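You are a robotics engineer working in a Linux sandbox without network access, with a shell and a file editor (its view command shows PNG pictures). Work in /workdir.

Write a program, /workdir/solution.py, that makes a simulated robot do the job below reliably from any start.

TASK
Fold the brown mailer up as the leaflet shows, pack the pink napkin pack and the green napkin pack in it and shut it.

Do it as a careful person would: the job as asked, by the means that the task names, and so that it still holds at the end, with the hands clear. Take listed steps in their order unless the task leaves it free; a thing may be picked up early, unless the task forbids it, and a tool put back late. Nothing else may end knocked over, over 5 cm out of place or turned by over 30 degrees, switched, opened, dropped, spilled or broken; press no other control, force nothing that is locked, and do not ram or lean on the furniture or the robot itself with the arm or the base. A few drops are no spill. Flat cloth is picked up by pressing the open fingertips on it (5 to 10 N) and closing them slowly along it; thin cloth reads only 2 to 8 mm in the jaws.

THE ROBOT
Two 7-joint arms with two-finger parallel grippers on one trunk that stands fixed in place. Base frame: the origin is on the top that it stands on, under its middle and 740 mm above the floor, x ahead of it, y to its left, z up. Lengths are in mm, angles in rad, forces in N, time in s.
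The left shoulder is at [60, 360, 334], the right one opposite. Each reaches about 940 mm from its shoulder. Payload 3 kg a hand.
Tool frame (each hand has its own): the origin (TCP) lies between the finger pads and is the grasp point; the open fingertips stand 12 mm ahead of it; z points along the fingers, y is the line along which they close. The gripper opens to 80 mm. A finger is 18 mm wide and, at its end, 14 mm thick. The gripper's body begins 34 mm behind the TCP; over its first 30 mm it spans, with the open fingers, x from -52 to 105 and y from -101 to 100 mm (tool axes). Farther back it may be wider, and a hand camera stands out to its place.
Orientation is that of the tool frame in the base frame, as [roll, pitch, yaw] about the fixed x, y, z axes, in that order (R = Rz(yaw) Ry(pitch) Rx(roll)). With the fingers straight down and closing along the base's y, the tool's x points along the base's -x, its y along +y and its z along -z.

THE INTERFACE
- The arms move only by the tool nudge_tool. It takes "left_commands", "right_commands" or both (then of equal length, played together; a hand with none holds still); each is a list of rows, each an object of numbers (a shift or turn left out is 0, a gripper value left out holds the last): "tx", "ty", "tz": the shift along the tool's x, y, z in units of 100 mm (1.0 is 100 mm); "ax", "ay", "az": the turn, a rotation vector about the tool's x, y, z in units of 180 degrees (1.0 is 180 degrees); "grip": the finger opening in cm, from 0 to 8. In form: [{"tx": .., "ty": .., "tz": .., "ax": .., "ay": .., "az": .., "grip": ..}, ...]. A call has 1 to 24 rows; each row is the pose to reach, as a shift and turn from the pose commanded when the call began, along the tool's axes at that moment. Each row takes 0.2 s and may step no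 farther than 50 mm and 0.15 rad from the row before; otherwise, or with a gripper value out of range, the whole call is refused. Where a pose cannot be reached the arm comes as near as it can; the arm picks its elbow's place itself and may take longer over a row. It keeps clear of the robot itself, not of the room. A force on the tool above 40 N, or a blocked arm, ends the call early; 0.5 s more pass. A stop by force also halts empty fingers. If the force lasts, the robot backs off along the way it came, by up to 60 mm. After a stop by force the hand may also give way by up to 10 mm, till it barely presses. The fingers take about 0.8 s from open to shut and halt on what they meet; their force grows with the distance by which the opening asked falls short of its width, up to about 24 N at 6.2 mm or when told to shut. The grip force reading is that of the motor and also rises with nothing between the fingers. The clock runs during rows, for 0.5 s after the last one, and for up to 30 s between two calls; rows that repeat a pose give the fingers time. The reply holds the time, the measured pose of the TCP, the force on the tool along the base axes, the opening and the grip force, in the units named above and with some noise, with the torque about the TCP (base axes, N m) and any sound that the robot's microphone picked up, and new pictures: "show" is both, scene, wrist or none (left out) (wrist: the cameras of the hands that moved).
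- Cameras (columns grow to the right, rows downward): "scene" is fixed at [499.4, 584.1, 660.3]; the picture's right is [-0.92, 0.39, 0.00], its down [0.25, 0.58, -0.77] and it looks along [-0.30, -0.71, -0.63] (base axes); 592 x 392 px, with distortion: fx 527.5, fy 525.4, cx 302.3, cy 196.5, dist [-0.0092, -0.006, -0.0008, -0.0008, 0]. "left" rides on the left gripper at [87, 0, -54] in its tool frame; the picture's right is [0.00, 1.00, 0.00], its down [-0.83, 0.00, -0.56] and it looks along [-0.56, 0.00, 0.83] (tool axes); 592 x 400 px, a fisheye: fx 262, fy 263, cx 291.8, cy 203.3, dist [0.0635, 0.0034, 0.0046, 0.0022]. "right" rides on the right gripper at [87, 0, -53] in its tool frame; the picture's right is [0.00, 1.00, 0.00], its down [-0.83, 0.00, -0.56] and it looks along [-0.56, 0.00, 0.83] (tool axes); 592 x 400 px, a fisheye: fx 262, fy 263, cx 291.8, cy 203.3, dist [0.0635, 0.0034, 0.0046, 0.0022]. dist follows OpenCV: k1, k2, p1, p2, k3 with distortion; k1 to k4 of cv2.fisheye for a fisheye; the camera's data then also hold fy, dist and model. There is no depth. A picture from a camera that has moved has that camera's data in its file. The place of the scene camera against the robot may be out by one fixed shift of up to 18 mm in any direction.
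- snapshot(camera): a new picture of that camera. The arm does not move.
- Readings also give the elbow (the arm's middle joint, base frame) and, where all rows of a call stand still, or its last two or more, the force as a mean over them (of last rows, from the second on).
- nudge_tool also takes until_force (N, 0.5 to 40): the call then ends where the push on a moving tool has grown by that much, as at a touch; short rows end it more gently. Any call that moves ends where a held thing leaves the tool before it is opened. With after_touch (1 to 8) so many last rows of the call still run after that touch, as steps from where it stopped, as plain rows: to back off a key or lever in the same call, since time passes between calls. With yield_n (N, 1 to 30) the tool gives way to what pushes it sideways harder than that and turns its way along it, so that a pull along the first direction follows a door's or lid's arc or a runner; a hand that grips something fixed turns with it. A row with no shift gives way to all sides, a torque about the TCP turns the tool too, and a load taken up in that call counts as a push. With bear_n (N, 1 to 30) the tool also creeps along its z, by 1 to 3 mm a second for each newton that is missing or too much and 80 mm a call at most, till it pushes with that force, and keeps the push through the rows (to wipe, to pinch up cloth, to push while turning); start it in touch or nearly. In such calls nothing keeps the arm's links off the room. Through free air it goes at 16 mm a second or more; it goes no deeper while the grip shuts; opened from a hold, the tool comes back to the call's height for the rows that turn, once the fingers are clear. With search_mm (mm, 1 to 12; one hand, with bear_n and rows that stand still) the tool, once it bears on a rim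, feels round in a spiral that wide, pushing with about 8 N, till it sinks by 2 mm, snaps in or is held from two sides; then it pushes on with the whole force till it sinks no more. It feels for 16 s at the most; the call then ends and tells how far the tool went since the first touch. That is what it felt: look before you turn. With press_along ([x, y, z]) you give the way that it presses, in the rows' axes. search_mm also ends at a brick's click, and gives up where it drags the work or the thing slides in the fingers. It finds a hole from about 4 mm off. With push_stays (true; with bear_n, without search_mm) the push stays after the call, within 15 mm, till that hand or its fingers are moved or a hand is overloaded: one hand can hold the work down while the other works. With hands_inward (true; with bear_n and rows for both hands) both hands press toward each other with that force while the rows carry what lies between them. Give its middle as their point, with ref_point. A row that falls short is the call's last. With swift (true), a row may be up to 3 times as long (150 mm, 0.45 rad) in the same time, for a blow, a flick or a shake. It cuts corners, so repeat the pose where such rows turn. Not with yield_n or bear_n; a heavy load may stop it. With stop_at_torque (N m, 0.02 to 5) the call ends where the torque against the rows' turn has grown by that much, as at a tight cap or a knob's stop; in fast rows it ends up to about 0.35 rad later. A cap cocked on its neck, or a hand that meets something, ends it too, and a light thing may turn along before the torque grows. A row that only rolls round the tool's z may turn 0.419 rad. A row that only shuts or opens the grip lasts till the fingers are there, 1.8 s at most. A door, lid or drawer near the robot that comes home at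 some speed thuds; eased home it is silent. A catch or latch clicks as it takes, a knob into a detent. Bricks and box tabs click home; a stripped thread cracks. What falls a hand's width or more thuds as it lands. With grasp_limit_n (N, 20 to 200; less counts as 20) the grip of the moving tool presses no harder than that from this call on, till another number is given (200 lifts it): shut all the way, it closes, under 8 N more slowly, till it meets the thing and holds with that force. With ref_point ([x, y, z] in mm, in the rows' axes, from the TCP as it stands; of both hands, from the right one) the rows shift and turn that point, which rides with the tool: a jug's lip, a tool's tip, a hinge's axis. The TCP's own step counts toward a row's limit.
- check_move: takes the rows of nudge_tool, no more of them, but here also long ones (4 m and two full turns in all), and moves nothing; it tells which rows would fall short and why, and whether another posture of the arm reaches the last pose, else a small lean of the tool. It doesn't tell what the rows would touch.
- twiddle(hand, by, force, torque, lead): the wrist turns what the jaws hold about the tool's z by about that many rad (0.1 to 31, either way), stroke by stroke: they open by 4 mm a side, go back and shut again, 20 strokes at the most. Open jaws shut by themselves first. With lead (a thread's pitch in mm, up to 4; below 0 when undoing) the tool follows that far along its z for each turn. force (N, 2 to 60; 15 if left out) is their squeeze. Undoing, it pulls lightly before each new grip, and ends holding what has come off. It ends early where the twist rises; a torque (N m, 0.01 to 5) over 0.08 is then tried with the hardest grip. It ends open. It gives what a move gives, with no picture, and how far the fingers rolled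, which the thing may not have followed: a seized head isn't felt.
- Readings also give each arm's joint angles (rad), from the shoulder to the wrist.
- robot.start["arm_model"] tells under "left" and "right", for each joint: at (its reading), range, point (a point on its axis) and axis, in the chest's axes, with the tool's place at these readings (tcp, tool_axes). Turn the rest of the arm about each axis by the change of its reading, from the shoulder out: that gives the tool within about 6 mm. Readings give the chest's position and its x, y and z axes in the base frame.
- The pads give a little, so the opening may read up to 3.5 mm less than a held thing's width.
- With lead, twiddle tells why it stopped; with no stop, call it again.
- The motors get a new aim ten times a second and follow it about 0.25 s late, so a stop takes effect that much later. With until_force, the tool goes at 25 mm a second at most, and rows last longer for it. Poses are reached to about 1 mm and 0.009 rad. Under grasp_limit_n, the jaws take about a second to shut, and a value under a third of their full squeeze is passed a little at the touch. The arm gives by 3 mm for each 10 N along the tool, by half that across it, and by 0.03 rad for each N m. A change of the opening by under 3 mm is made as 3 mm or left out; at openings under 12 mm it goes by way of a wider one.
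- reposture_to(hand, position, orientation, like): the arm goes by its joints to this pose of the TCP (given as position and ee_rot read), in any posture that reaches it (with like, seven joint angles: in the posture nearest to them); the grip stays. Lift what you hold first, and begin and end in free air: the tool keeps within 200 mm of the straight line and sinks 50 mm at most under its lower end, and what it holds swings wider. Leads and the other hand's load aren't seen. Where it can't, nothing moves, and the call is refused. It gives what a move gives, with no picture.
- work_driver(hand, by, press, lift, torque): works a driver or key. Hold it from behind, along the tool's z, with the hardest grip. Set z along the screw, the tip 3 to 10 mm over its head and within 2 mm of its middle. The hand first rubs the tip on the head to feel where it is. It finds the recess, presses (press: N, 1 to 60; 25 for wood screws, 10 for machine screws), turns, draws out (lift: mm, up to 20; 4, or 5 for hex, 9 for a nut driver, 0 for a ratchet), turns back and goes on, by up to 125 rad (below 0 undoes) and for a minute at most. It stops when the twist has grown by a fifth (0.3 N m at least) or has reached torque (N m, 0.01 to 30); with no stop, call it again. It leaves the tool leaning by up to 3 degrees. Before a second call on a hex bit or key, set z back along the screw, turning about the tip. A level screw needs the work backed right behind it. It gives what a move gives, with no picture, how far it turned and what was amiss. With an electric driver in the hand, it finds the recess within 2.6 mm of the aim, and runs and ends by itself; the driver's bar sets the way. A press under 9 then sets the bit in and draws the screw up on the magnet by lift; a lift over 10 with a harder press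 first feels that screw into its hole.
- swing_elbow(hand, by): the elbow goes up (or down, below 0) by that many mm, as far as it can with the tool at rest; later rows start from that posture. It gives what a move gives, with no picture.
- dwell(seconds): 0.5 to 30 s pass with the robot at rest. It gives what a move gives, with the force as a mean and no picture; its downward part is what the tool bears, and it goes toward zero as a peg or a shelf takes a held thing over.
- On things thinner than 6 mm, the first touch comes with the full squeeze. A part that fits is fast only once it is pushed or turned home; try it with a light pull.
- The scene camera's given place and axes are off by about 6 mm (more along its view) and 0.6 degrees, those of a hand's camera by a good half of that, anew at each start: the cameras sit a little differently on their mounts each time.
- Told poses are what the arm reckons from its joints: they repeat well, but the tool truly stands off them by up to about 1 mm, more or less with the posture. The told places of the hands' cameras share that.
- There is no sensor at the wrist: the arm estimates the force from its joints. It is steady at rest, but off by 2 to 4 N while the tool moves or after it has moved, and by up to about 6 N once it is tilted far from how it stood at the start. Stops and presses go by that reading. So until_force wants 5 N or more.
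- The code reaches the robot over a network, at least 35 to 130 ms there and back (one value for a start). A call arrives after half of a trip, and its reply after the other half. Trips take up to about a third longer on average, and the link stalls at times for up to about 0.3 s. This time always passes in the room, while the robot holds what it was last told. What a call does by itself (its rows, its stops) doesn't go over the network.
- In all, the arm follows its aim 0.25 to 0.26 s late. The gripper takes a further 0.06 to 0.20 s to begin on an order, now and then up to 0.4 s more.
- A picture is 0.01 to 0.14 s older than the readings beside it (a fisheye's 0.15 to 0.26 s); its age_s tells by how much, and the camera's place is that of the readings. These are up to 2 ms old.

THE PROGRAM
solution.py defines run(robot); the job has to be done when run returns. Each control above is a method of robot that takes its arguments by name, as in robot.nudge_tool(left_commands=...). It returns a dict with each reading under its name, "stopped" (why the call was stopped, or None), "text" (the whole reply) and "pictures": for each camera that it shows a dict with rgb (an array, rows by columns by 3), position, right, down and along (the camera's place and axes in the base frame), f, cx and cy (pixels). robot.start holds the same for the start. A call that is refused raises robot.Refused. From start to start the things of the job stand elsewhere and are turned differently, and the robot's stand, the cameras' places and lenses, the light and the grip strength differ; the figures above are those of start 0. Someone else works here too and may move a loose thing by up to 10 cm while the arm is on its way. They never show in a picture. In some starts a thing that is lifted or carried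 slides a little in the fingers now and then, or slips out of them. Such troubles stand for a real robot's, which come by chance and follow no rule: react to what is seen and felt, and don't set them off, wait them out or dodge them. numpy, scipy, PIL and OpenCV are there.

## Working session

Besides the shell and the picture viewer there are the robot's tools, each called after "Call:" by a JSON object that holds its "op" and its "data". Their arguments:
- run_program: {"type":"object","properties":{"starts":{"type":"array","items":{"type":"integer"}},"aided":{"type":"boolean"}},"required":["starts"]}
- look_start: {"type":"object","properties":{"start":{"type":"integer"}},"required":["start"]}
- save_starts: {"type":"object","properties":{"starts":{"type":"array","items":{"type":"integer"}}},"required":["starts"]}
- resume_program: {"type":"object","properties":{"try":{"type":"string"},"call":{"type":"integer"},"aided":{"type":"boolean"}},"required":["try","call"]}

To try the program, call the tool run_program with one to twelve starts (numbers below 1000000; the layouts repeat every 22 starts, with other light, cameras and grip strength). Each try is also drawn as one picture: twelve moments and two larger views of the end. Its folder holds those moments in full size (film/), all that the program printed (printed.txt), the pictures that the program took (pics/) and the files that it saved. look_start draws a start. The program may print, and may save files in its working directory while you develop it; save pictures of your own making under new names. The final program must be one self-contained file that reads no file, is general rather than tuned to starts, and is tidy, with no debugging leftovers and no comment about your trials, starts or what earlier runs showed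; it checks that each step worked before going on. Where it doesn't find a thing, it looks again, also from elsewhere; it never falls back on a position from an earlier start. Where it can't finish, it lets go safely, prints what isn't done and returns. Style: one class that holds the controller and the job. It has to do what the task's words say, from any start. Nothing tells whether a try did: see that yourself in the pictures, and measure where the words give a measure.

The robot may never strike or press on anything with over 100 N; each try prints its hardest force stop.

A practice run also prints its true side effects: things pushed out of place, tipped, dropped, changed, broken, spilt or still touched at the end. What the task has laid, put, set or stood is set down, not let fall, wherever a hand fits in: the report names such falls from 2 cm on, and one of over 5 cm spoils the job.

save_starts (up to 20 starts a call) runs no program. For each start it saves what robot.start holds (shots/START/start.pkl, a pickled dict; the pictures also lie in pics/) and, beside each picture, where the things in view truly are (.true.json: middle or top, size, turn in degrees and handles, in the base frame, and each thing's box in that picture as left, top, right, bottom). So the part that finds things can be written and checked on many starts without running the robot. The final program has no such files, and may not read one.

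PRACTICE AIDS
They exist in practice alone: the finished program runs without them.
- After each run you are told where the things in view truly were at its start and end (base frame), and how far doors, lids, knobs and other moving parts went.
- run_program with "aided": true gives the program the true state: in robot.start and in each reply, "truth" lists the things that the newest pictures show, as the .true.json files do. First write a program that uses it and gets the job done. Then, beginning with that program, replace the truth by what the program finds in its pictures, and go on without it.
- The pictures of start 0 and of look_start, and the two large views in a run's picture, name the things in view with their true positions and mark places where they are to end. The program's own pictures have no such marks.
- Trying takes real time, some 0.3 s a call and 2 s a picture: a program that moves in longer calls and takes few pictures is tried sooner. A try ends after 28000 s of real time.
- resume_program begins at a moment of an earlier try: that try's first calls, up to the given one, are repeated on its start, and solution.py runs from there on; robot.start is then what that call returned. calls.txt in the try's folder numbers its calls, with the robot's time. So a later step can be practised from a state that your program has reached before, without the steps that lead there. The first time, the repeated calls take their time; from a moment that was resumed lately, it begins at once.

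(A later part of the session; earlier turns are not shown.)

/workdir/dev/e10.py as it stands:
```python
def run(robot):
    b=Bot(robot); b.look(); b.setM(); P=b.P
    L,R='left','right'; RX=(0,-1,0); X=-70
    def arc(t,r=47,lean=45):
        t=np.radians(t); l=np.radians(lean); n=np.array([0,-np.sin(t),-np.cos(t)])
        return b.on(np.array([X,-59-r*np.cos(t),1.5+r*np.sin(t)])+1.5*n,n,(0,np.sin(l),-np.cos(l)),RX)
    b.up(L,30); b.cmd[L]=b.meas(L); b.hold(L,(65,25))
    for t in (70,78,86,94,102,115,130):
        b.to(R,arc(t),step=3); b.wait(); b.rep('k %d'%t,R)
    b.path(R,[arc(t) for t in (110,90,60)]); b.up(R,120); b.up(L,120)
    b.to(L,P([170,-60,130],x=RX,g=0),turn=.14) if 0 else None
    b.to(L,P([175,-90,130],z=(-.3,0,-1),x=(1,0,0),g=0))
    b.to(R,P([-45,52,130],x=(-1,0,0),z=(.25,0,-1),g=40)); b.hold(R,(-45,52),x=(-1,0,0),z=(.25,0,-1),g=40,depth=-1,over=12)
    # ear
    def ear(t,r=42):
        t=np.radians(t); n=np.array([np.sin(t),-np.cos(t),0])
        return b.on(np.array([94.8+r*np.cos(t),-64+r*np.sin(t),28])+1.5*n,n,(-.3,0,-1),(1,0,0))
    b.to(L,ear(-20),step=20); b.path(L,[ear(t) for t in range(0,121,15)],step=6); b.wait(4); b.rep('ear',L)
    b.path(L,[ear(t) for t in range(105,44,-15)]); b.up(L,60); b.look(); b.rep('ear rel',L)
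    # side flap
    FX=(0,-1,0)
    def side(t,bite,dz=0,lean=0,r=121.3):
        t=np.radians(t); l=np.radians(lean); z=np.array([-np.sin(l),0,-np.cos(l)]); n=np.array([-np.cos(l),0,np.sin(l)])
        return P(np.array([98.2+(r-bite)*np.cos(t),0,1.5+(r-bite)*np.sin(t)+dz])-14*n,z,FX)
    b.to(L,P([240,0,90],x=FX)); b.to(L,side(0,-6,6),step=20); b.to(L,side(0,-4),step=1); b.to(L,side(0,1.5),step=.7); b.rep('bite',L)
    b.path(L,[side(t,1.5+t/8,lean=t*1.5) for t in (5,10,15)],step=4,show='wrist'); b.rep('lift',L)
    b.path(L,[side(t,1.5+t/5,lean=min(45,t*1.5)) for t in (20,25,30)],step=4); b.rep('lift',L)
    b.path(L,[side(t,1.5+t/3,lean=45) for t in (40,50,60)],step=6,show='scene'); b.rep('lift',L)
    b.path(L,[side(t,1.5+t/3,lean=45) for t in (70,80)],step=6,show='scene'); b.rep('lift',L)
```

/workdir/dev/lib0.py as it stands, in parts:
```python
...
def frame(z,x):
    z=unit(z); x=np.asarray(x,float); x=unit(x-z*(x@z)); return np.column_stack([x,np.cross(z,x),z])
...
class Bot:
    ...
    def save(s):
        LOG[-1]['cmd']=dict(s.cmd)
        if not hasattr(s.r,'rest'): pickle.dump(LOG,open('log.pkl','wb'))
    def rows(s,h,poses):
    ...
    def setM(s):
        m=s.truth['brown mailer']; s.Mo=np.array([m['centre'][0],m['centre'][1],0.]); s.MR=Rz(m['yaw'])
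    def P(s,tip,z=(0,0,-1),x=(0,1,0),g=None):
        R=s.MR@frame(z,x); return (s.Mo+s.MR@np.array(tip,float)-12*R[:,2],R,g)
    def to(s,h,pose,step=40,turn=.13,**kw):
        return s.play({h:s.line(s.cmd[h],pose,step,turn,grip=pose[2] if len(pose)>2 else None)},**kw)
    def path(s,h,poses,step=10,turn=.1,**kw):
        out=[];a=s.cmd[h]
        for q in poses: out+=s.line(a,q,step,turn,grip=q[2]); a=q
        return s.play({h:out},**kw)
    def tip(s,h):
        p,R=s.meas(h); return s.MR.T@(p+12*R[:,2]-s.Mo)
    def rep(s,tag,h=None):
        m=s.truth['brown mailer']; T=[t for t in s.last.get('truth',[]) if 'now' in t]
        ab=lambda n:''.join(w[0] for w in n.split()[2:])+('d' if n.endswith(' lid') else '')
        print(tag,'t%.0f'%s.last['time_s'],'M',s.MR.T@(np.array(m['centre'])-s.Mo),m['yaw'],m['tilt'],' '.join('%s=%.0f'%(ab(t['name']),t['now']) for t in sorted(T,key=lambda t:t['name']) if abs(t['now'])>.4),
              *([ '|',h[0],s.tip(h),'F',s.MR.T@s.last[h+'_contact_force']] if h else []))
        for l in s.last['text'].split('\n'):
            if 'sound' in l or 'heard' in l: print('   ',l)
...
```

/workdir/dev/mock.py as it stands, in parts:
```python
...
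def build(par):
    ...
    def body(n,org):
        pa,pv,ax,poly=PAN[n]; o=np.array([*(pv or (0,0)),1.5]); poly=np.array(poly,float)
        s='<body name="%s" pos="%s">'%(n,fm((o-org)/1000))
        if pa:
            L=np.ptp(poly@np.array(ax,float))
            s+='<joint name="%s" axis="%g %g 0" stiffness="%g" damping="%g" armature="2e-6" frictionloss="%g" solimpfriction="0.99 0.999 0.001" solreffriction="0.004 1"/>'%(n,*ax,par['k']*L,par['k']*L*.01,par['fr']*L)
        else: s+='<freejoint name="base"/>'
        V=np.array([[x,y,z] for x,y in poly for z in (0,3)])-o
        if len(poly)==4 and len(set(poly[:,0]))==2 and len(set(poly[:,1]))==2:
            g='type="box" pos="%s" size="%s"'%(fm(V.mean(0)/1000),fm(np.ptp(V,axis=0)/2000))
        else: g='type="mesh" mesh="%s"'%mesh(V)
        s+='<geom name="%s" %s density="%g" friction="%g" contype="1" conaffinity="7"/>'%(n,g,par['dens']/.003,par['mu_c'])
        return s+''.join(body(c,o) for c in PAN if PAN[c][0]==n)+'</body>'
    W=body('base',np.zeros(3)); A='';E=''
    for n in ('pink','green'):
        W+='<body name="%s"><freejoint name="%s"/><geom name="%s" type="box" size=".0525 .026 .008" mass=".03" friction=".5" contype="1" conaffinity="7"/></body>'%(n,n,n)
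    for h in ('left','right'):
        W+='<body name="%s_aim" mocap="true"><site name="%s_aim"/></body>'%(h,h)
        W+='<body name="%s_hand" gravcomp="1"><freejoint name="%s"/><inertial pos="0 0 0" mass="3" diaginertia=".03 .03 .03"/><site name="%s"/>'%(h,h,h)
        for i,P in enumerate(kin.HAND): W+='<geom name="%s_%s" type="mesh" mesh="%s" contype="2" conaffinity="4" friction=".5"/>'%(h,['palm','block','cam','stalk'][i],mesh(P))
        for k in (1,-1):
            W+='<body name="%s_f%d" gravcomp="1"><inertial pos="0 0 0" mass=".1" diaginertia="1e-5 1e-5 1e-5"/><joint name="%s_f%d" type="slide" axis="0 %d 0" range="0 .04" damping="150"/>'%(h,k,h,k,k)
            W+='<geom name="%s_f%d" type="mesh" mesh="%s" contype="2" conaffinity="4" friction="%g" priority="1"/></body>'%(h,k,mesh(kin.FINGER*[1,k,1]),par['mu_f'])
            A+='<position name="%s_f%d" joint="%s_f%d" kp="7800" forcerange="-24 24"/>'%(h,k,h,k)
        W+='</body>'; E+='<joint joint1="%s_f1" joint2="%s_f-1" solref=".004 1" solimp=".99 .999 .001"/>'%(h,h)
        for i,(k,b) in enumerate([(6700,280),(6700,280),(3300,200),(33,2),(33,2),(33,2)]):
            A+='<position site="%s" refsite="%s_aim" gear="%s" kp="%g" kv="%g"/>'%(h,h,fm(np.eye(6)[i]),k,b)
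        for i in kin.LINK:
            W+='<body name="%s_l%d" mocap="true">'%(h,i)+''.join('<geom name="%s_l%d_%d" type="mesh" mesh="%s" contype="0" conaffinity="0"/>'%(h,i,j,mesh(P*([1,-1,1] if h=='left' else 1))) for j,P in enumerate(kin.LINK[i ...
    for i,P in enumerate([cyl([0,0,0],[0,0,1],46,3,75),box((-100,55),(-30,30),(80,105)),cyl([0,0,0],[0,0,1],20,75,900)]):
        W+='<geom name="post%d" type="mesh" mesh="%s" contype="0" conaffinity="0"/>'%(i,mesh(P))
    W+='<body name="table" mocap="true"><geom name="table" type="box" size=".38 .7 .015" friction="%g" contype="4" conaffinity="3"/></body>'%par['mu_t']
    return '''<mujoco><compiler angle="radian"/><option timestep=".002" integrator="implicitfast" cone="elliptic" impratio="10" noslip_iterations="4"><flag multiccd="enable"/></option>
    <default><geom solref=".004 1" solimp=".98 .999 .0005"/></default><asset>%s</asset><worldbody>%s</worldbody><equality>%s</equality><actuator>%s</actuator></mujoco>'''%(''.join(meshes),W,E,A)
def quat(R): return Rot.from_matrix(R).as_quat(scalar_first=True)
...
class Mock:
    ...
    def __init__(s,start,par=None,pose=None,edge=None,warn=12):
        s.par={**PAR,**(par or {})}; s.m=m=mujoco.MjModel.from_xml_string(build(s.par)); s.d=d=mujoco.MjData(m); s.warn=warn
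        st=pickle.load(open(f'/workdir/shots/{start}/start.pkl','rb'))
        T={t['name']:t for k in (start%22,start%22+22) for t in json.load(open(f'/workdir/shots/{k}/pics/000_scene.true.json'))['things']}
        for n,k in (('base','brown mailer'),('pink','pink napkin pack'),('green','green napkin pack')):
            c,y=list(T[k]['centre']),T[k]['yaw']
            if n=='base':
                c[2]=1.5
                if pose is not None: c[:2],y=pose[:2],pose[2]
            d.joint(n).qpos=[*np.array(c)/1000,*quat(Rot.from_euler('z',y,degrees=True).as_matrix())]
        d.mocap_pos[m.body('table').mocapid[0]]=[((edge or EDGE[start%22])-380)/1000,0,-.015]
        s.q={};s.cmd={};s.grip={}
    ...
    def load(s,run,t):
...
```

```bash
cd /workdir/dev; python3 - <<'E'
s=open('mock.py').read()
s=s.replace("s.warn=warn\n","s.warn=warn\n        a=m.joint('base').dofadr[0]; m.dof_armature[a:a+6]=[.3,.3,.3,.002,.002,.002]; m.dof_damping[a:a+6]=[2,2,2,.01,.01,.01]; mujoco.mj_setConst(m,d)\n")
s=s.replace('armature="2e-6"','armature="3e-5"').replace("par['k']*L*.01","par['k']*L*.02").replace('solref=".004 1" solimp=".98 .999 .0005"','solref=".01 1" solimp=".98 .999 .0005"').replace(' noslip_iterations="4"','')
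open('mock.py','w').write(s)
E
python3 mock.py 18 016 149
```

```text
hold t5 M [0.  0.  1.5] 84.0 0 fw=80 lfe=-1 rbe=1 rfe=-1 rlw=1 rwt=1 | l [65.  25.   2.9] F [ 0.   0.  19.6]
k 70 t7 M [0.  0.  1.5] 84.0 0 fw=80 lfe=-1 rbe=1 rfe=-1 rlw=1 rwt=1 | r [-70.  -83.9  42.4] F [0. 0. 0.]
k 78 t8 M [0.  0.  1.5] 84.0 0 fw=80 lfe=-1 rbe=1 rfe=-1 rlw=1 rwt=1 | r [-70.  -77.4  45.6] F [0. 0. 0.]
k 86 t10 M [0.  0.  1.5] 84.0 0 fw=85 lfe=-1 rbe=1 rfe=-1 rlw=1 rwt=1 | r [-70.  -70.8  48.1] F [-0.1 -2.1  0.6]
k 94 t12 M [-0.3  0.6  1.5] 83.7 0 fw=90 lfe=-1 rbe=1 rfe=-1 rlw=1 rwt=1 | r [-70.  -64.   49.6] F [-0.1 -4.4  1.9]
k 102 t13 M [-0.3  0.8  1.5] 83.6 0 fw=97 lfe=-1 rbe=1 rfe=-1 rlw=1 rwt=1 | r [-70.  -56.8  50. ] F [-0.  -4.4  3.2]
k 115 t15 M [-0.3  0.9  1.5] 83.6 0 fw=110 lfe=-1 rbe=1 rfe=-1 rlw=1 rwt=1 | r [-70.  -44.5  47.5] F [-0.  -3.7  4.7]
k 130 t17 M [-0.3  0.9  1.5] 83.6 0 fw=123 lfe=-4 rbe=1 rfe=-4 rlw=1 rwt=1 | r [-70.  -32.2  41.3] F [-0.  -3.6  8.1]
hold t34 M [-0.3  0.9  1.5] 83.6 0 fw=80 lfe=-1 rbe=1 rfe=-1 rlw=1 rwt=1 | r [-45.1  52.    5. ] F [ 4.   0.  20.9]
ear t45 M [-0.5  0.9  1.5] 83.6 0 fw=80 lfe=-1 rbe=1 rfe=117 rlw=1 rwt=1 | l [ 87.9 -19.6  28.3] F [2.3 0.7 0.5]
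ear rel t48 M [-0.5  0.9  1.5] 83.6 0 fw=80 lfe=-1 rbe=1 rfe=66 rlw=1 rwt=1 | l [136.7 -46.6  88. ] F [0. 0. 0.]
bite t57 M [-0.5  0.9  1.5] 83.6 0 fw=80 lfe=-1 rbe=1 rfe=66 rlw=1 rwt=1 | l [232.   -0.    1.5] F [0. 0. 0.]
lift t59 M [-0.5  0.9  1.5] 83.6 0 fw=80 lfe=-1 rbe=1 rfe=66 rlw=1 rwt=1 | l [225.   -0.   26.7] F [0. 0. 0.]
lift t61 M [-0.5  0.9  1.5] 83.6 0 fw=80 lfe=-1 rbe=1 rfe=66 rlw=1 rwt=1 | l [206.7  -0.   48.5] F [0. 0. 0.]
lift t64 M [-0.5  0.9  1.5] 83.6 0 fw=80 lfe=-1 rbe=1 rfe=66 rlw=1 rwt=1 | l [158.  -0.  78.] F [0. 0. 0.]
lift t65 M [-0.5  0.9  1.5] 83.6 0 fw=80 lfe=-1 rbe=1 rfe=66 rlw=1 rwt=1 | l [124.3  -0.   83.3] F [0. 0. 0.]
real 10.425395727157593
```

```bash
cd /workdir/dev; sed -i 's/range="0 .04" damping="150"/range="0 .04" damping="150" solreflimit=".004 1" solimplimit=".99 .999 .001"/' mock.py; python3 - <<'E'
s=open('e10.py').read()
s=s.replace("b.to(L,side(0,1.5),step=.7); b.rep('bite',L)","b.to(L,side(0,4),step=.6,until_force=5); b.rep('touch',L); e=b.tip(L)[0]-14-98.2; side.__defaults__=(0,0,e); b.to(L,side(0,1.2),step=.7); b.rep('bite',L)")
s=s.replace("1.5+t/","1.2+t/")
open('e10.py','w').write(s)
E
cat lib0.py e10.py > ../solution.py; python3 mock.py 18 016 149 | tail -8
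```

```text
STOP stopped (left hand): force 5 N
touch t57 M [-1.4  0.6  1.5] 83.4 0 fw=80 lfe=-1 rbe=1 rfe=67 rlw=1 rwt=1 | l [232.7  -0.    1.5] F [0. 0. 0.]
bite t58 M [-2.4  0.6  1.5] 83.3 0 fw=80 lfe=-1 rbe=1 rfe=67 rlw=1 rwt=1 | l [231.8  -0.    1.5] F [ 0.7 -0.   0. ]
lift t60 M [-2.2  0.6  1.5] 83.3 0 fw=80 lfe=-1 rbe=1 rfe=67 rlw=1 rwt=1 | l [224.6  -0.   26.5] F [0. 0. 0.]
lift t62 M [-2.2  0.5  1.5] 83.3 0 fw=80 lfe=-1 rbe=1 rfe=67 rlw=1 rwt=1 | l [206.2  -0.   48.3] F [0. 0. 0.]
lift t65 M [-2.1  0.5  1.5] 83.3 0 fw=80 lfe=-1 rbe=1 rfe=67 rlw=1 rwt=1 | l [157.8  -0.   77.6] F [0. 0. 0.]
lift t66 M [-2.1  0.5  1.5] 83.3 0 fw=80 lfe=-1 rbe=1 rfe=67 rlw=1 rwt=1 | l [124.2  -0.   82.8] F [0. 0. 0.]
real 12.60106635093689
```

Call:
{"op": "resume_program", "data": {"try": "016_start18", "call": 71, "aided": true}}

```text
start 18: the program crashed; ended at 149 s after 0 calls; force stops 0; side effects: mailer is still touched; mailer right side is still touched; mailer right roll is still touched; picture: runs/017_start18/film.png
truly, at the start (base frame, mm): brown mailer middle [273.0, -32.0, 2.0], turned 86.0 degrees; pink napkin pack middle [264.0, -484.0, 8.0], turned -18.0 degrees; brown mailer inside top [269.0, -32.0, 3.0], turned 86.0 degrees; green napkin pack middle [283.0, 312.0, 8.0], turned -13.0 degrees; brown mailer right front ear middle [369.0, 82.0, 2.0], turned to -0.0 degrees (shut 90.0, open 0.0); brown mailer front wall middle [361.0, -38.0, 2.0], turned to 0.0 degrees (shut 90.0, open 0.0); brown mailer left front ear middle [352.0, -159.0, 2.0], turned to -0.0 degrees (shut 90.0, open 0.0); brown mailer right wall top middle [285.0, 128.0, 2.0], turned to 0.0 degrees (shut 90.0, open 0.0); brown mailer right inner wall middle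 [287.0, 161.0, 2.0], turned to 0.0 degrees (shut 90.0, open 0.0); brown mailer right outer wall middle [282.0, 96.0, 2.0], turned to -0.0 degrees (shut 90.0, open 0.0); brown mailer left inner wall middle [260.0, -225.0, 2.0], turned to 0.0 degrees (shut 90.0, open 0.0); brown mailer left wall top middle [262.0, -193.0, 2.0], turned to 0.0 degrees (shut 90.0, open 0.0); brown mailer left outer wall middle [264.0, -160.0, 2.0], turned to -0.0 degrees (shut 90.0, open 0.0)
truly, at the end (base frame, mm): brown mailer middle [389.0, -55.0, 2.0], turned 84.0 degrees; pink napkin pack middle [264.0, -484.0, 8.0], turned -18.0 degrees; brown mailer inside top [385.0, -55.0, 3.0], turned 84.0 degrees; green napkin pack middle [283.0, 312.0, 8.0], turned -13.0 degrees; brown mailer right outer wall middle [402.0, 72.0, 1.0], turned to -0.1 degrees (shut 90.0, open 0.0); brown mailer right back ear middle [314.0, 74.0, 2.0], turned to 1.3 degrees (shut 90.0, open 0.0); brown mailer left front ear middle [441.0, -182.0, 29.0], turned to -1.3 degrees (shut 90.0, open 0.0); brown mailer right wall top middle [405.0, 105.0, 1.0], turned to 0.8 degrees (shut 90.0, open 0.0); brown mailer front wall middle [453.0, -62.0, 30.0], turned to 80.1 degrees (shut 90.0, open 0.0); brown mailer right inner wall middle [408.0, 137.0, 2.0], turned to -0.0 degrees (shut 90.0, open 0.0); brown mailer right front ear middle [465.0, 59.0, 29.0], turned to -1.3 degrees (shut 90.0, open 0.0); brown mailer back wall middle [301.0, -47.0, 2.0], turned to 0.0 degrees (shut 90.0, open 0.0); brown mailer left outer wall middle [376.0, -183.0, 2.0], turned to 0.0 degrees (shut 90.0, open 0.0); brown mailer right lid wing middle [224.0, 70.0, 2.0], turned to 1.2 degrees (shut 90.0, open 0.0); brown mailer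 left wall top middle [373.0, -215.0, 2.0], turned to -0.0 degrees (shut 90.0, open 0.0); brown mailer left inner wall middle [370.0, -248.0, 2.0], turned to -0.0 degrees (shut 90.0, open 0.0)
truly, parts that move: brown mailer right front ear turns from 90 (shut) to 0 (open) degrees: -0 at the start, -1.8 to -0 on the way, -1.3 at the end; brown mailer front wall turns from 90 (shut) to 0 (open) degrees: 0 at the start, 0 to 135.1 on the way, 80.1 at the end; brown mailer left front ear turns from 90 (shut) to 0 (open) degrees: -0 at the start, -1.8 to -0 on the way, -1.3 at the end; brown mailer right wall top turns from 90 (shut) to 0 (open) degrees: 0 at the start, 0 to 0.8 on the way, 0.8 at the end; brown mailer right inner wall turns from 90 (shut) to 0 (open) degrees: 0 at the start, 0 to 0 on the way, -0 at the end; brown mailer right outer wall turns from 90 (shut) to 0 (open) degrees: -0 at the start, -0.1 to 0.8 on the way, -0.1 at the end; brown mailer left inner wall turns from 90 (shut) to 0 (open) degrees: 0 at the start, 0 to 0 on the way, -0 at the end; brown mailer left wall top turns from 90 (shut) to 0 (open) degrees: 0 at the start, 0 to 0 on the way, -0 at the end
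Traceback (most recent call last):
  File "solution.py", line 96, in run
    b=Bot(robot); b.look(); b.setM(); P=b.P
  File "solution.py", line 16, in __init__
    if hasattr(robot,'rest'): s.cmd=dict(robot.cmd)
                                    ~~~~^^^^^^^^^^^
TypeError: 'function' object is not iterable
```

```bash
cd /workdir/dev; sed -i "s/hasattr(robot,'rest')/(type(robot).__name__=='Mock')/g; s/hasattr(s.r,'rest')/(type(s.r).__name__=='Mock')/" lib0.py; sed -i 's/side(0,1.2)/side(0,1.6)/; s/1\.2+t\//1.8+t\//' e10.py; cat lib0.py e10.py > ../solution.py; python3 mock.py 18 016 149 | tail -7
```

```text
touch t57 M [-1.4  0.6  1.5] 83.4 0 fw=80 lfe=-1 rbe=1 rfe=67 rlw=1 rwt=1 | l [232.7  -0.    1.5] F [0. 0. 0.]
bite t58 M [-2.5  0.5  1.5] 83.3 0 fw=80 lfe=-1 rbe=1 rfe=67 rlw=1 rwt=1 | l [231.4  -0.    1.5] F [ 5.2 -0.6  0.2]
lift t60 M [-2.4  0.5  1.5] 83.3 0 fw=80 lfe=-1 rbe=1 rfe=67 rlw=1 rwt=1 | l [224.   -0.   26.4] F [0. 0. 0.]
lift t62 M [-2.3  0.5  1.5] 83.3 0 fw=80 lfe=-1 rbe=1 rfe=67 rlw=1 rwt=1 | l [205.7  -0.   48. ] F [0. 0. 0.]
lift t65 M [-2.3  0.5  1.5] 83.3 0 fw=80 lfe=-1 rbe=1 rfe=67 rlw=1 rwt=1 | l [157.5  -0.   77.1] F [0. 0. 0.]
lift t66 M [-2.2  0.5  1.5] 83.3 0 fw=80 lfe=-1 rbe=1 rfe=67 rlw=1 rwt=1 | l [124.1  -0.   82.3] F [0. 0. 0.]
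real 12.353354215621948
```

Call:
{"op": "resume_program", "data": {"try": "016_start18", "call": 71, "aided": true}}

```text
start 18: the program ran to its end; ended at 226 s after 40 calls; force stops 0; side effects: mailer is still touched; mailer back is still touched; picture: runs/018_start18/film.png
truly, at the start (base frame, mm): brown mailer middle [273.0, -32.0, 2.0], turned 86.0 degrees; pink napkin pack middle [264.0, -484.0, 8.0], turned -18.0 degrees; brown mailer inside top [269.0, -32.0, 3.0], turned 86.0 degrees; green napkin pack middle [283.0, 312.0, 8.0], turned -13.0 degrees; brown mailer right front ear middle [369.0, 82.0, 2.0], turned to -0.0 degrees (shut 90.0, open 0.0); brown mailer front wall middle [361.0, -38.0, 2.0], turned to 0.0 degrees (shut 90.0, open 0.0); brown mailer left front ear middle [352.0, -159.0, 2.0], turned to -0.0 degrees (shut 90.0, open 0.0); brown mailer right wall top middle [285.0, 128.0, 2.0], turned to 0.0 degrees (shut 90.0, open 0.0); brown mailer right inner wall middle [287.0, 161.0, 2.0], turned to 0.0 degrees (shut 90.0, open 0.0); brown mailer right outer wall middle [282.0, 96.0, 2.0], turned to -0.0 degrees (shut 90.0, open 0.0); brown mailer left inner wall middle [260.0, -225.0, 2.0], turned to 0.0 degrees (shut 90.0, open 0.0); brown mailer left wall top middle [262.0, -193.0, 2.0], turned to 0.0 degrees (shut 90.0, open 0.0); brown mailer left outer wall middle [264.0, -160.0, 2.0], turned to -0.0 degrees (shut 90.0, open 0.0)
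truly, at the end (base frame, mm): brown mailer middle [388.0, -57.0, 2.0], turned 84.0 degrees; pink napkin pack middle [264.0, -484.0, 8.0], turned -18.0 degrees; brown mailer inside top [384.0, -57.0, 3.0], turned 84.0 degrees; green napkin pack middle [283.0, 312.0, 8.0], turned -13.0 degrees; brown mailer back wall middle [300.0, -48.0, 2.0], turned to 0.0 degrees (shut 90.0, open 0.0); brown mailer right front ear middle [438.0, 42.0, 34.0], turned to 70.6 degrees (shut 90.0, open 0.0); brown mailer left back ear middle [289.0, -169.0, 2.0], turned to 0.0 degrees (shut 90.0, open 0.0); brown mailer right outer wall middle [401.0, 70.0, 2.0], turned to 0.5 degrees (shut 90.0, open 0.0); brown mailer right wall top middle [404.0, 103.0, 2.0], turned to 0.5 degrees (shut 90.0, open 0.0); brown mailer left outer wall middle [375.0, -185.0, 2.0], turned to 0.0 degrees (shut 90.0, open 0.0); brown mailer right inner wall middle [407.0, 135.0, 3.0], turned to -0.0 degrees (shut 90.0, open 0.0); brown mailer front wall middle [452.0, -64.0, 30.0], turned to 79.0 degrees (shut 90.0, open 0.0); brown mailer right back ear middle [313.0, 72.0, 2.0], turned to 1.3 degrees (shut 90.0, open 0.0); brown mailer left wall top middle [372.0, -217.0, 2.0], turned to -0.0 degrees (shut 90.0, open 0.0); brown mailer lid middle [213.0, -40.0, 2.0], turned to 0.0 degrees (shut 90.0, open 0.0); brown mailer left front ear middle [440.0, -184.0, 29.0], turned to -1.3 degrees (shut 90.0, open 0.0)
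truly, parts that move: brown mailer right front ear turns from 90 (shut) to 0 (open) degrees: -0 at the start, -1.3 to 123.3 on the way, 70.6 at the end; brown mailer front wall turns from 90 (shut) to 0 (open) degrees: 0 at the start, 0 to 129.9 on the way, 79 at the end; brown mailer left front ear turns from 90 (shut) to 0 (open) degrees: -0 at the start, -1.3 to -0 on the way, -1.3 at the end; brown mailer right wall top turns from 90 (shut) to 0 (open) degrees: 0 at the start, 0 to 0.8 on the way, 0.5 at the end; brown mailer right inner wall turns from 90 (shut) to 0 (open) degrees: 0 at the start, 0 to 0 on the way, -0 at the end; brown mailer right outer wall turns from 90 (shut) to 0 (open) degrees: -0 at the start, -0.1 to 0.5 on the way, 0.5 at the end; brown mailer left inner wall turns from 90 (shut) to 0 (open) degrees: 0 at the start, 0 to 0 on the way, -0 at the end; brown mailer left wall top turns from 90 (shut) to 0 (open) degrees: 0 at the start, 0 to 0 on the way, -0 at the end
hold t154 M [0. 0. 2.] 84.0 0 fw=80 lfe=-1 rbe=1 rfe=-1 rlw=1 rwt=1 | l [64.4 24.5  3.5] F [ 4.8  1.2 16.6]
k 70 t157 M [0. 0. 2.] 84.0 0 fw=80 lfe=-1 rbe=1 rfe=-1 rlw=1 rwt=1 | r [-69.7 -83.5  42.5] F [-0.1  0.9 -1.7]
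k 78 t160 M [0. 0. 2.] 84.0 0 fw=80 lfe=-1 rbe=1 rfe=-1 rlw=1 rwt=1 | r [-69.2 -77.6  45.9] F [-1.1 -0.4 -1.6]
k 86 t162 M [0. 0. 2.] 84.0 0 fw=88 lfe=-1 rbe=1 rfe=-1 rlw=1 rwt=1 | r [-69.  -70.2  48.7] F [ 2.   0.3 -1.9]
k 94 t165 M [0. 0. 2.] 84.0 0 fw=96 lfe=-1 rbe=1 rfe=-1 rlw=1 rwt=1 | r [-69.  -62.8  49.2] F [-0.3  0.5 -1.7]
k 102 t167 M [0. 0. 2.] 84.0 0 fw=103 lfe=-1 rbe=1 rfe=-1 rlw=1 rwt=1 | r [-69.3 -55.3  49.8] F [ 0.9 -0.6 -1.5]
k 115 t170 M [0. 0. 2.] 84.0 0 fw=116 lfe=-1 rbe=1 rfe=-1 rwt=1 | r [-69.1 -43.3  46.7] F [ 0.5 -0.8  1.2]
k 130 t173 M [0. 0. 2.] 84.0 0 fw=130 lfe=-1 rbe=1 rfe=-1 rwt=1 | r [-69.1 -31.1  40.4] F [ 0.4 -2.2  1.4]
hold t190 M [0. 0. 2.] 84.0 0 fw=80 lfe=-1 rfe=-1 rwt=1 | r [-43.4  51.5   5.5] F [-0.8  1.9 15.8]
ear t202 M [0. 0. 2.] 84.0 0 fw=87 lfe=-1 rbe=1 rfe=123 rwt=1 | l [ 87.5 -19.9  28.5] F [ 2.5  0.2 -0.5]
ear rel t206 M [0. 0. 2.] 84.0 0 fw=79 lfe=-1 rbe=1 rfe=71 rlw=1 rwt=1 | l [136.7 -46.2  88.4] F [ 1.1  0.2 -1.7]
STOP stopped in row 10 (left hand): the force on the tool changed by as much as was asked; the commanded pose now lies on the row's line, as far along as the tool got
touch t215 M [-1.  -0.1  2. ] 84.0 0 fw=79 lfe=-1 rbe=1 rfe=71 rlw=1 rwt=0 | l [233.9  -0.1   1.1] F [ 0.9 -1.4 -0.2]
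bite t217 M [-1.1  0.9  2. ] 84.0 0 fw=79 lfe=-1 rbe=1 rfe=71 rlw=1 rwt=0 | l [233.4  -0.    2.3] F [ 1.9 -1.7 -0.6]
lift t219 M [-2.1  0.8  2. ] 84.0 0 fw=79 lfe=-1 rfe=71 row=0 rwt=0 | l [224.5   0.3  27.8] F [ 0.3 -0.5 -1.4]
lift t221 M [-2.1  0.8  2. ] 84.0 0 fw=79 lfe=-1 rfe=71 row=0 rwt=0 | l [206.5   0.1  49.6] F [ 1.6  0.2 -1.3]
lift t224 M [-2.1  0.8  2. ] 84.0 0 fw=79 lfe=-1 rbe=1 rfe=71 row=0 rwt=0 | l [158.3  -0.3  78.4] F [ 2.2 -0.6 -2.2]
lift t226 M [-2.1  0.8  2. ] 84.0 0 fw=79 lfe=-1 rbe=1 rfe=71 row=0 rwt=0 | l [124.2   0.1  84.6] F [ 1.4  0.7 -3.9]
```

```bash
cd /workdir/dev; sed -i 's/soft=0,/soft=1,/' mock.py; cat > t1.py <<'E'
import mock,mujoco,numpy as np,time,sys
ns={}; exec(open('lib0.py').read(),ns)
r=mock.Mock(18); r.load('018',206.5); b=ns['Bot'](r); b.setM(); L='left';R='right';P=b.P
m,d=r.m,r.d; f=np.zeros(6); FX=(0,-1,0)
def side(t,bite,dz=0,lean=0,r=121.3):
    t=np.radians(t); l=np.radians(lean); z=np.array([-np.sin(l),0,-np.cos(l)]); n=np.array([-np.cos(l),0,np.sin(l)])
    return P(np.array([98.2+(r-bite)*np.cos(t),0,1.5+(r-bite)*np.sin(t)+dz])-14*n,z,FX)
b.to(L,P([240,0,90],x=FX)); b.to(L,side(0,-6,6),step=20); b.to(L,side(0,-4),step=1); b.to(L,side(0,2),step=.7); b.rep('bite',L)
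step0=mujoco.mj_step; K=[0]
def step(m,d,n):
    step0(m,d,n); K[0]+=1
    if K[0]%3==0 and K[0]<70:
        o=[]
        for i,c in enumerate(d.contact[:d.ncon]):
            nn=m.geom(c.geom1).name+'|'+m.geom(c.geom2).name; mujoco.mj_contactForce(m,d,i,f)
            if 'left_' in nn: o.append((np.round(f[:3],1),np.round(b.MR.T@c.frame[:3],2),np.round(b.MR.T@(c.pos*1000-b.Mo),1)))
        print(K[0],np.round(np.degrees(d.joint('right outer wall').qpos),1),np.round(b.MR.T@(d.body('base').xpos*1000-b.Mo),1),*o[:2])
mujoco.mj_step=step
b.path(L,[side(t,2+t/8,lean=t*1.5) for t in (5,10,15)],step=4); b.rep('lift',L)
E
python3 t1.py | sed 's/array//g' | cut -c1-200
```

```text
bite t9 M [-1.2  0.1  1.5] 84.0 0 fw=79 lfe=-1 rbe=1 rfe=71 rlw=1 rwt=0 | l [232.6  -0.1   1.6] F [ 7.2 -0.7  0.3]
3 [0.] [-1.2  0.1  1.5] (([ 3.5, -1. ,  0.3]), ([0.9, 0. , 0.3]), ([218.1,  -8.9,   3.5])) (([ 3.5, -1. ,  0.3]), ([0.9, 0. , 0.3]), ([218.1,   8.7,   3.5]))
6 [0.] [-1.2  0.1  1.5] (([ 3.5, -0.9,  0.4]), ([1. , 0. , 0.3]), ([218.1,  -8.9,   3.7])) (([ 3.5, -1. ,  0.4]), ([1. , 0. , 0.3]), ([218.1,   8.7,   3.7]))
9 [0.] [-1.2  0.1  1.5] (([ 3.6, -1. ,  0.3]), ([1. , 0. , 0.3]), ([218.1,  -8.9,   4.1])) (([ 3.6, -1. ,  0.3]), ([1. , 0. , 0.3]), ([218.1,   8.7,   4.1]))
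12 [0.] [-1.2  0.1  1.5] (([ 3.6, -1. ,  0.3]), ([1. , 0. , 0.3]), ([218.1,   8.7,   4.5])) (([ 3.6, -0.9,  0.3]), ([1. , 0. , 0.3]), ([218.1,  -8.9,   4.5]))
15 [0.] [-1.2  0.1  1.5] (([ 3.7, -0.9,  0.3]), ([1. , 0. , 0.3]), ([218.1,   8.7,   5. ])) (([ 3.7, -0.9,  0.3]), ([1. , 0. , 0.3]), ([218.1,  -8.9,   5. ]))
18 [0.] [-1.2  0.1  1.5] (([ 3.7, -0.9,  0.3]), ([1. , 0. , 0.3]), ([218. ,   8.7,   5.5])) (([ 3.7, -0.9,  0.3]), ([1. , 0. , 0.3]), ([218. ,  -8.9,   5.5]))
21 [0.] [-1.2  0.1  1.5] (([ 3.7, -0.9,  0.3]), ([1. , 0. , 0.3]), ([218. ,   8.7,   6. ])) (([ 3.7, -0.9,  0.3]), ([1. , 0. , 0.3]), ([218. ,  -8.9,   6. ]))
24 [0.] [-1.2  0.1  1.5] (([ 3.7, -0.9,  0.3]), ([1. , 0. , 0.3]), ([217.9,   8.7,   6.5])) (([ 3.7, -0.9,  0.3]), ([1. , 0. , 0.3]), ([217.9,  -8.9,   6.5]))
27 [0.1] [-1.2  0.1  1.5] (([ 3.7, -0.8,  0.3]), ([1. , 0. , 0.2]), ([217.9,   8.7,   7.1])) (([ 3.7, -0.8,  0.3]), ([1. , 0. , 0.2]), ([217.9,  -8.9,   7.1]))
30 [0.2] [-1.3  0.1  1.5] (([ 3.7, -0.8,  0.3]), ([1. , 0. , 0.2]), ([217.9,   8.7,   7.6])) (([ 3.7, -0.8,  0.3]), ([1. , 0. , 0.2]), ([217.9,  -8.9,   7.6]))
33 [0.4] [-1.3  0.1  1.5] (([ 3.7, -0.8,  0.3]), ([1. , 0. , 0.2]), ([217.8,  -8.9,   8.1])) (([ 3.7, -0.7,  0.3]), ([1. , 0. , 0.2]), ([217.8,   8.7,   8.1]))
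36 [0.5] [-1.3  0.1  1.5] (([ 3.7, -0.7,  0.3]), ([1. , 0. , 0.2]), ([217.8,   8.7,   8.6])) (([ 3.7, -0.7,  0.3]), ([1. , 0. , 0.2]), ([217.8,  -8.9,   8.7]))
39 [0.6] [-1.3  0.1  1.5] (([ 3.6, -0.7,  0.3]), ([1. , 0. , 0.2]), ([217.7,   8.7,   9.2])) (([ 3.6, -0.7,  0.3]), ([1. , 0. , 0.2]), ([217.7,  -8.9,   9.2]))
42 [0.7] [-1.3  0.1  1.5] (([ 3.6, -0.6,  0.3]), ([1. , 0. , 0.2]), ([217.7,   8.7,   9.7])) (([ 3.6, -0.6,  0.3]), ([1. , 0. , 0.2]), ([217.7,  -8.9,   9.7]))
45 [0.9] [-1.3  0.1  1.5] (([ 3.6, -0.6,  0.3]), ([1. , 0. , 0.2]), ([217.6,  -8.9,  10.2])) (([ 3.6, -0.6,  0.3]), ([1. , 0. , 0.2]), ([217.6,   8.7,  10.2]))
48 [1.] [-1.3  0.1  1.5] (([ 3.5, -0.5,  0.3]), ([1. , 0. , 0.2]), ([217.6,   8.7,  10.8])) (([ 3.5, -0.6,  0.3]), ([1. , 0. , 0.2]), ([217.6,  -8.9,  10.8]))
51 [1.2] [-1.3  0.1  1.5] (([ 3.4, -0.5,  0.3]), ([1. , 0. , 0.2]), ([217.5,   8.7,  11.3])) (([ 3.4, -0.5,  0.3]), ([1. , 0. , 0.2]), ([217.5,  -8.9,  11.3]))
54 [1.3] [-1.3  0.1  1.5] (([ 3.4, -0.5,  0.3]), ([1. , 0. , 0.2]), ([217.4,   8.7,  11.8])) (([ 3.4, -0.5,  0.3]), ([1. , 0. , 0.2]), ([217.4,  -8.9,  11.8]))
57 [1.5] [-1.3  0.1  1.5] (([ 3.3, -0.4,  0.3]), ([1. , 0. , 0.2]), ([217.4,   8.7,  12.3])) (([ 3.3, -0.4,  0.3]), ([1. , 0. , 0.2]), ([217.4,  -8.9,  12.3]))
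60 [1.7] [-1.3  0.1  1.5] (([ 3.2, -0.4,  0.3]), ([1. , 0. , 0.2]), ([217.3,   8.7,  12.9])) (([ 3.2, -0.4,  0.3]), ([1. , 0. , 0.2]), ([217.3,  -8.9,  12.9]))
63 [1.8] [-1.3  0.1  1.5] (([ 3.3, -0.4,  0.3]), ([1. , 0. , 0.2]), ([217.3,  -8.9,  13.4])) (([ 3.3, -0.4,  0.3]), ([1. , 0. , 0.2]), ([217.3,   8.7,  13.4]))
66 [1.9] [-1.3  0.1  1.5] (([ 3.3, -0.4,  0.3]), ([1. , 0. , 0.2]), ([217.2,   8.7,  13.9])) (([ 3.3, -0.4,  0.3]), ([1. , 0. , 0.2]), ([217.2,  -8.9,  13.9]))
69 [2.] [-1.3  0.1  1.5] (([ 3.3, -0.3,  0.2]), ([1. , 0. , 0.2]), ([217.1,  -8.9,  14.4])) (([ 3.3, -0.3,  0.2]), ([1. , 0. , 0.2]), ([217.1,   8.7,  14.4]))
lift t11 M [-1.4  0.2  1.5] 83.9 0 fw=79 lfe=-1 rbe=1 rfe=71 riw=7 rlw=1 row=7 rwt=8 | l [225.7  -0.   27.1] F [ 6.4 -0.3  0.7]
```

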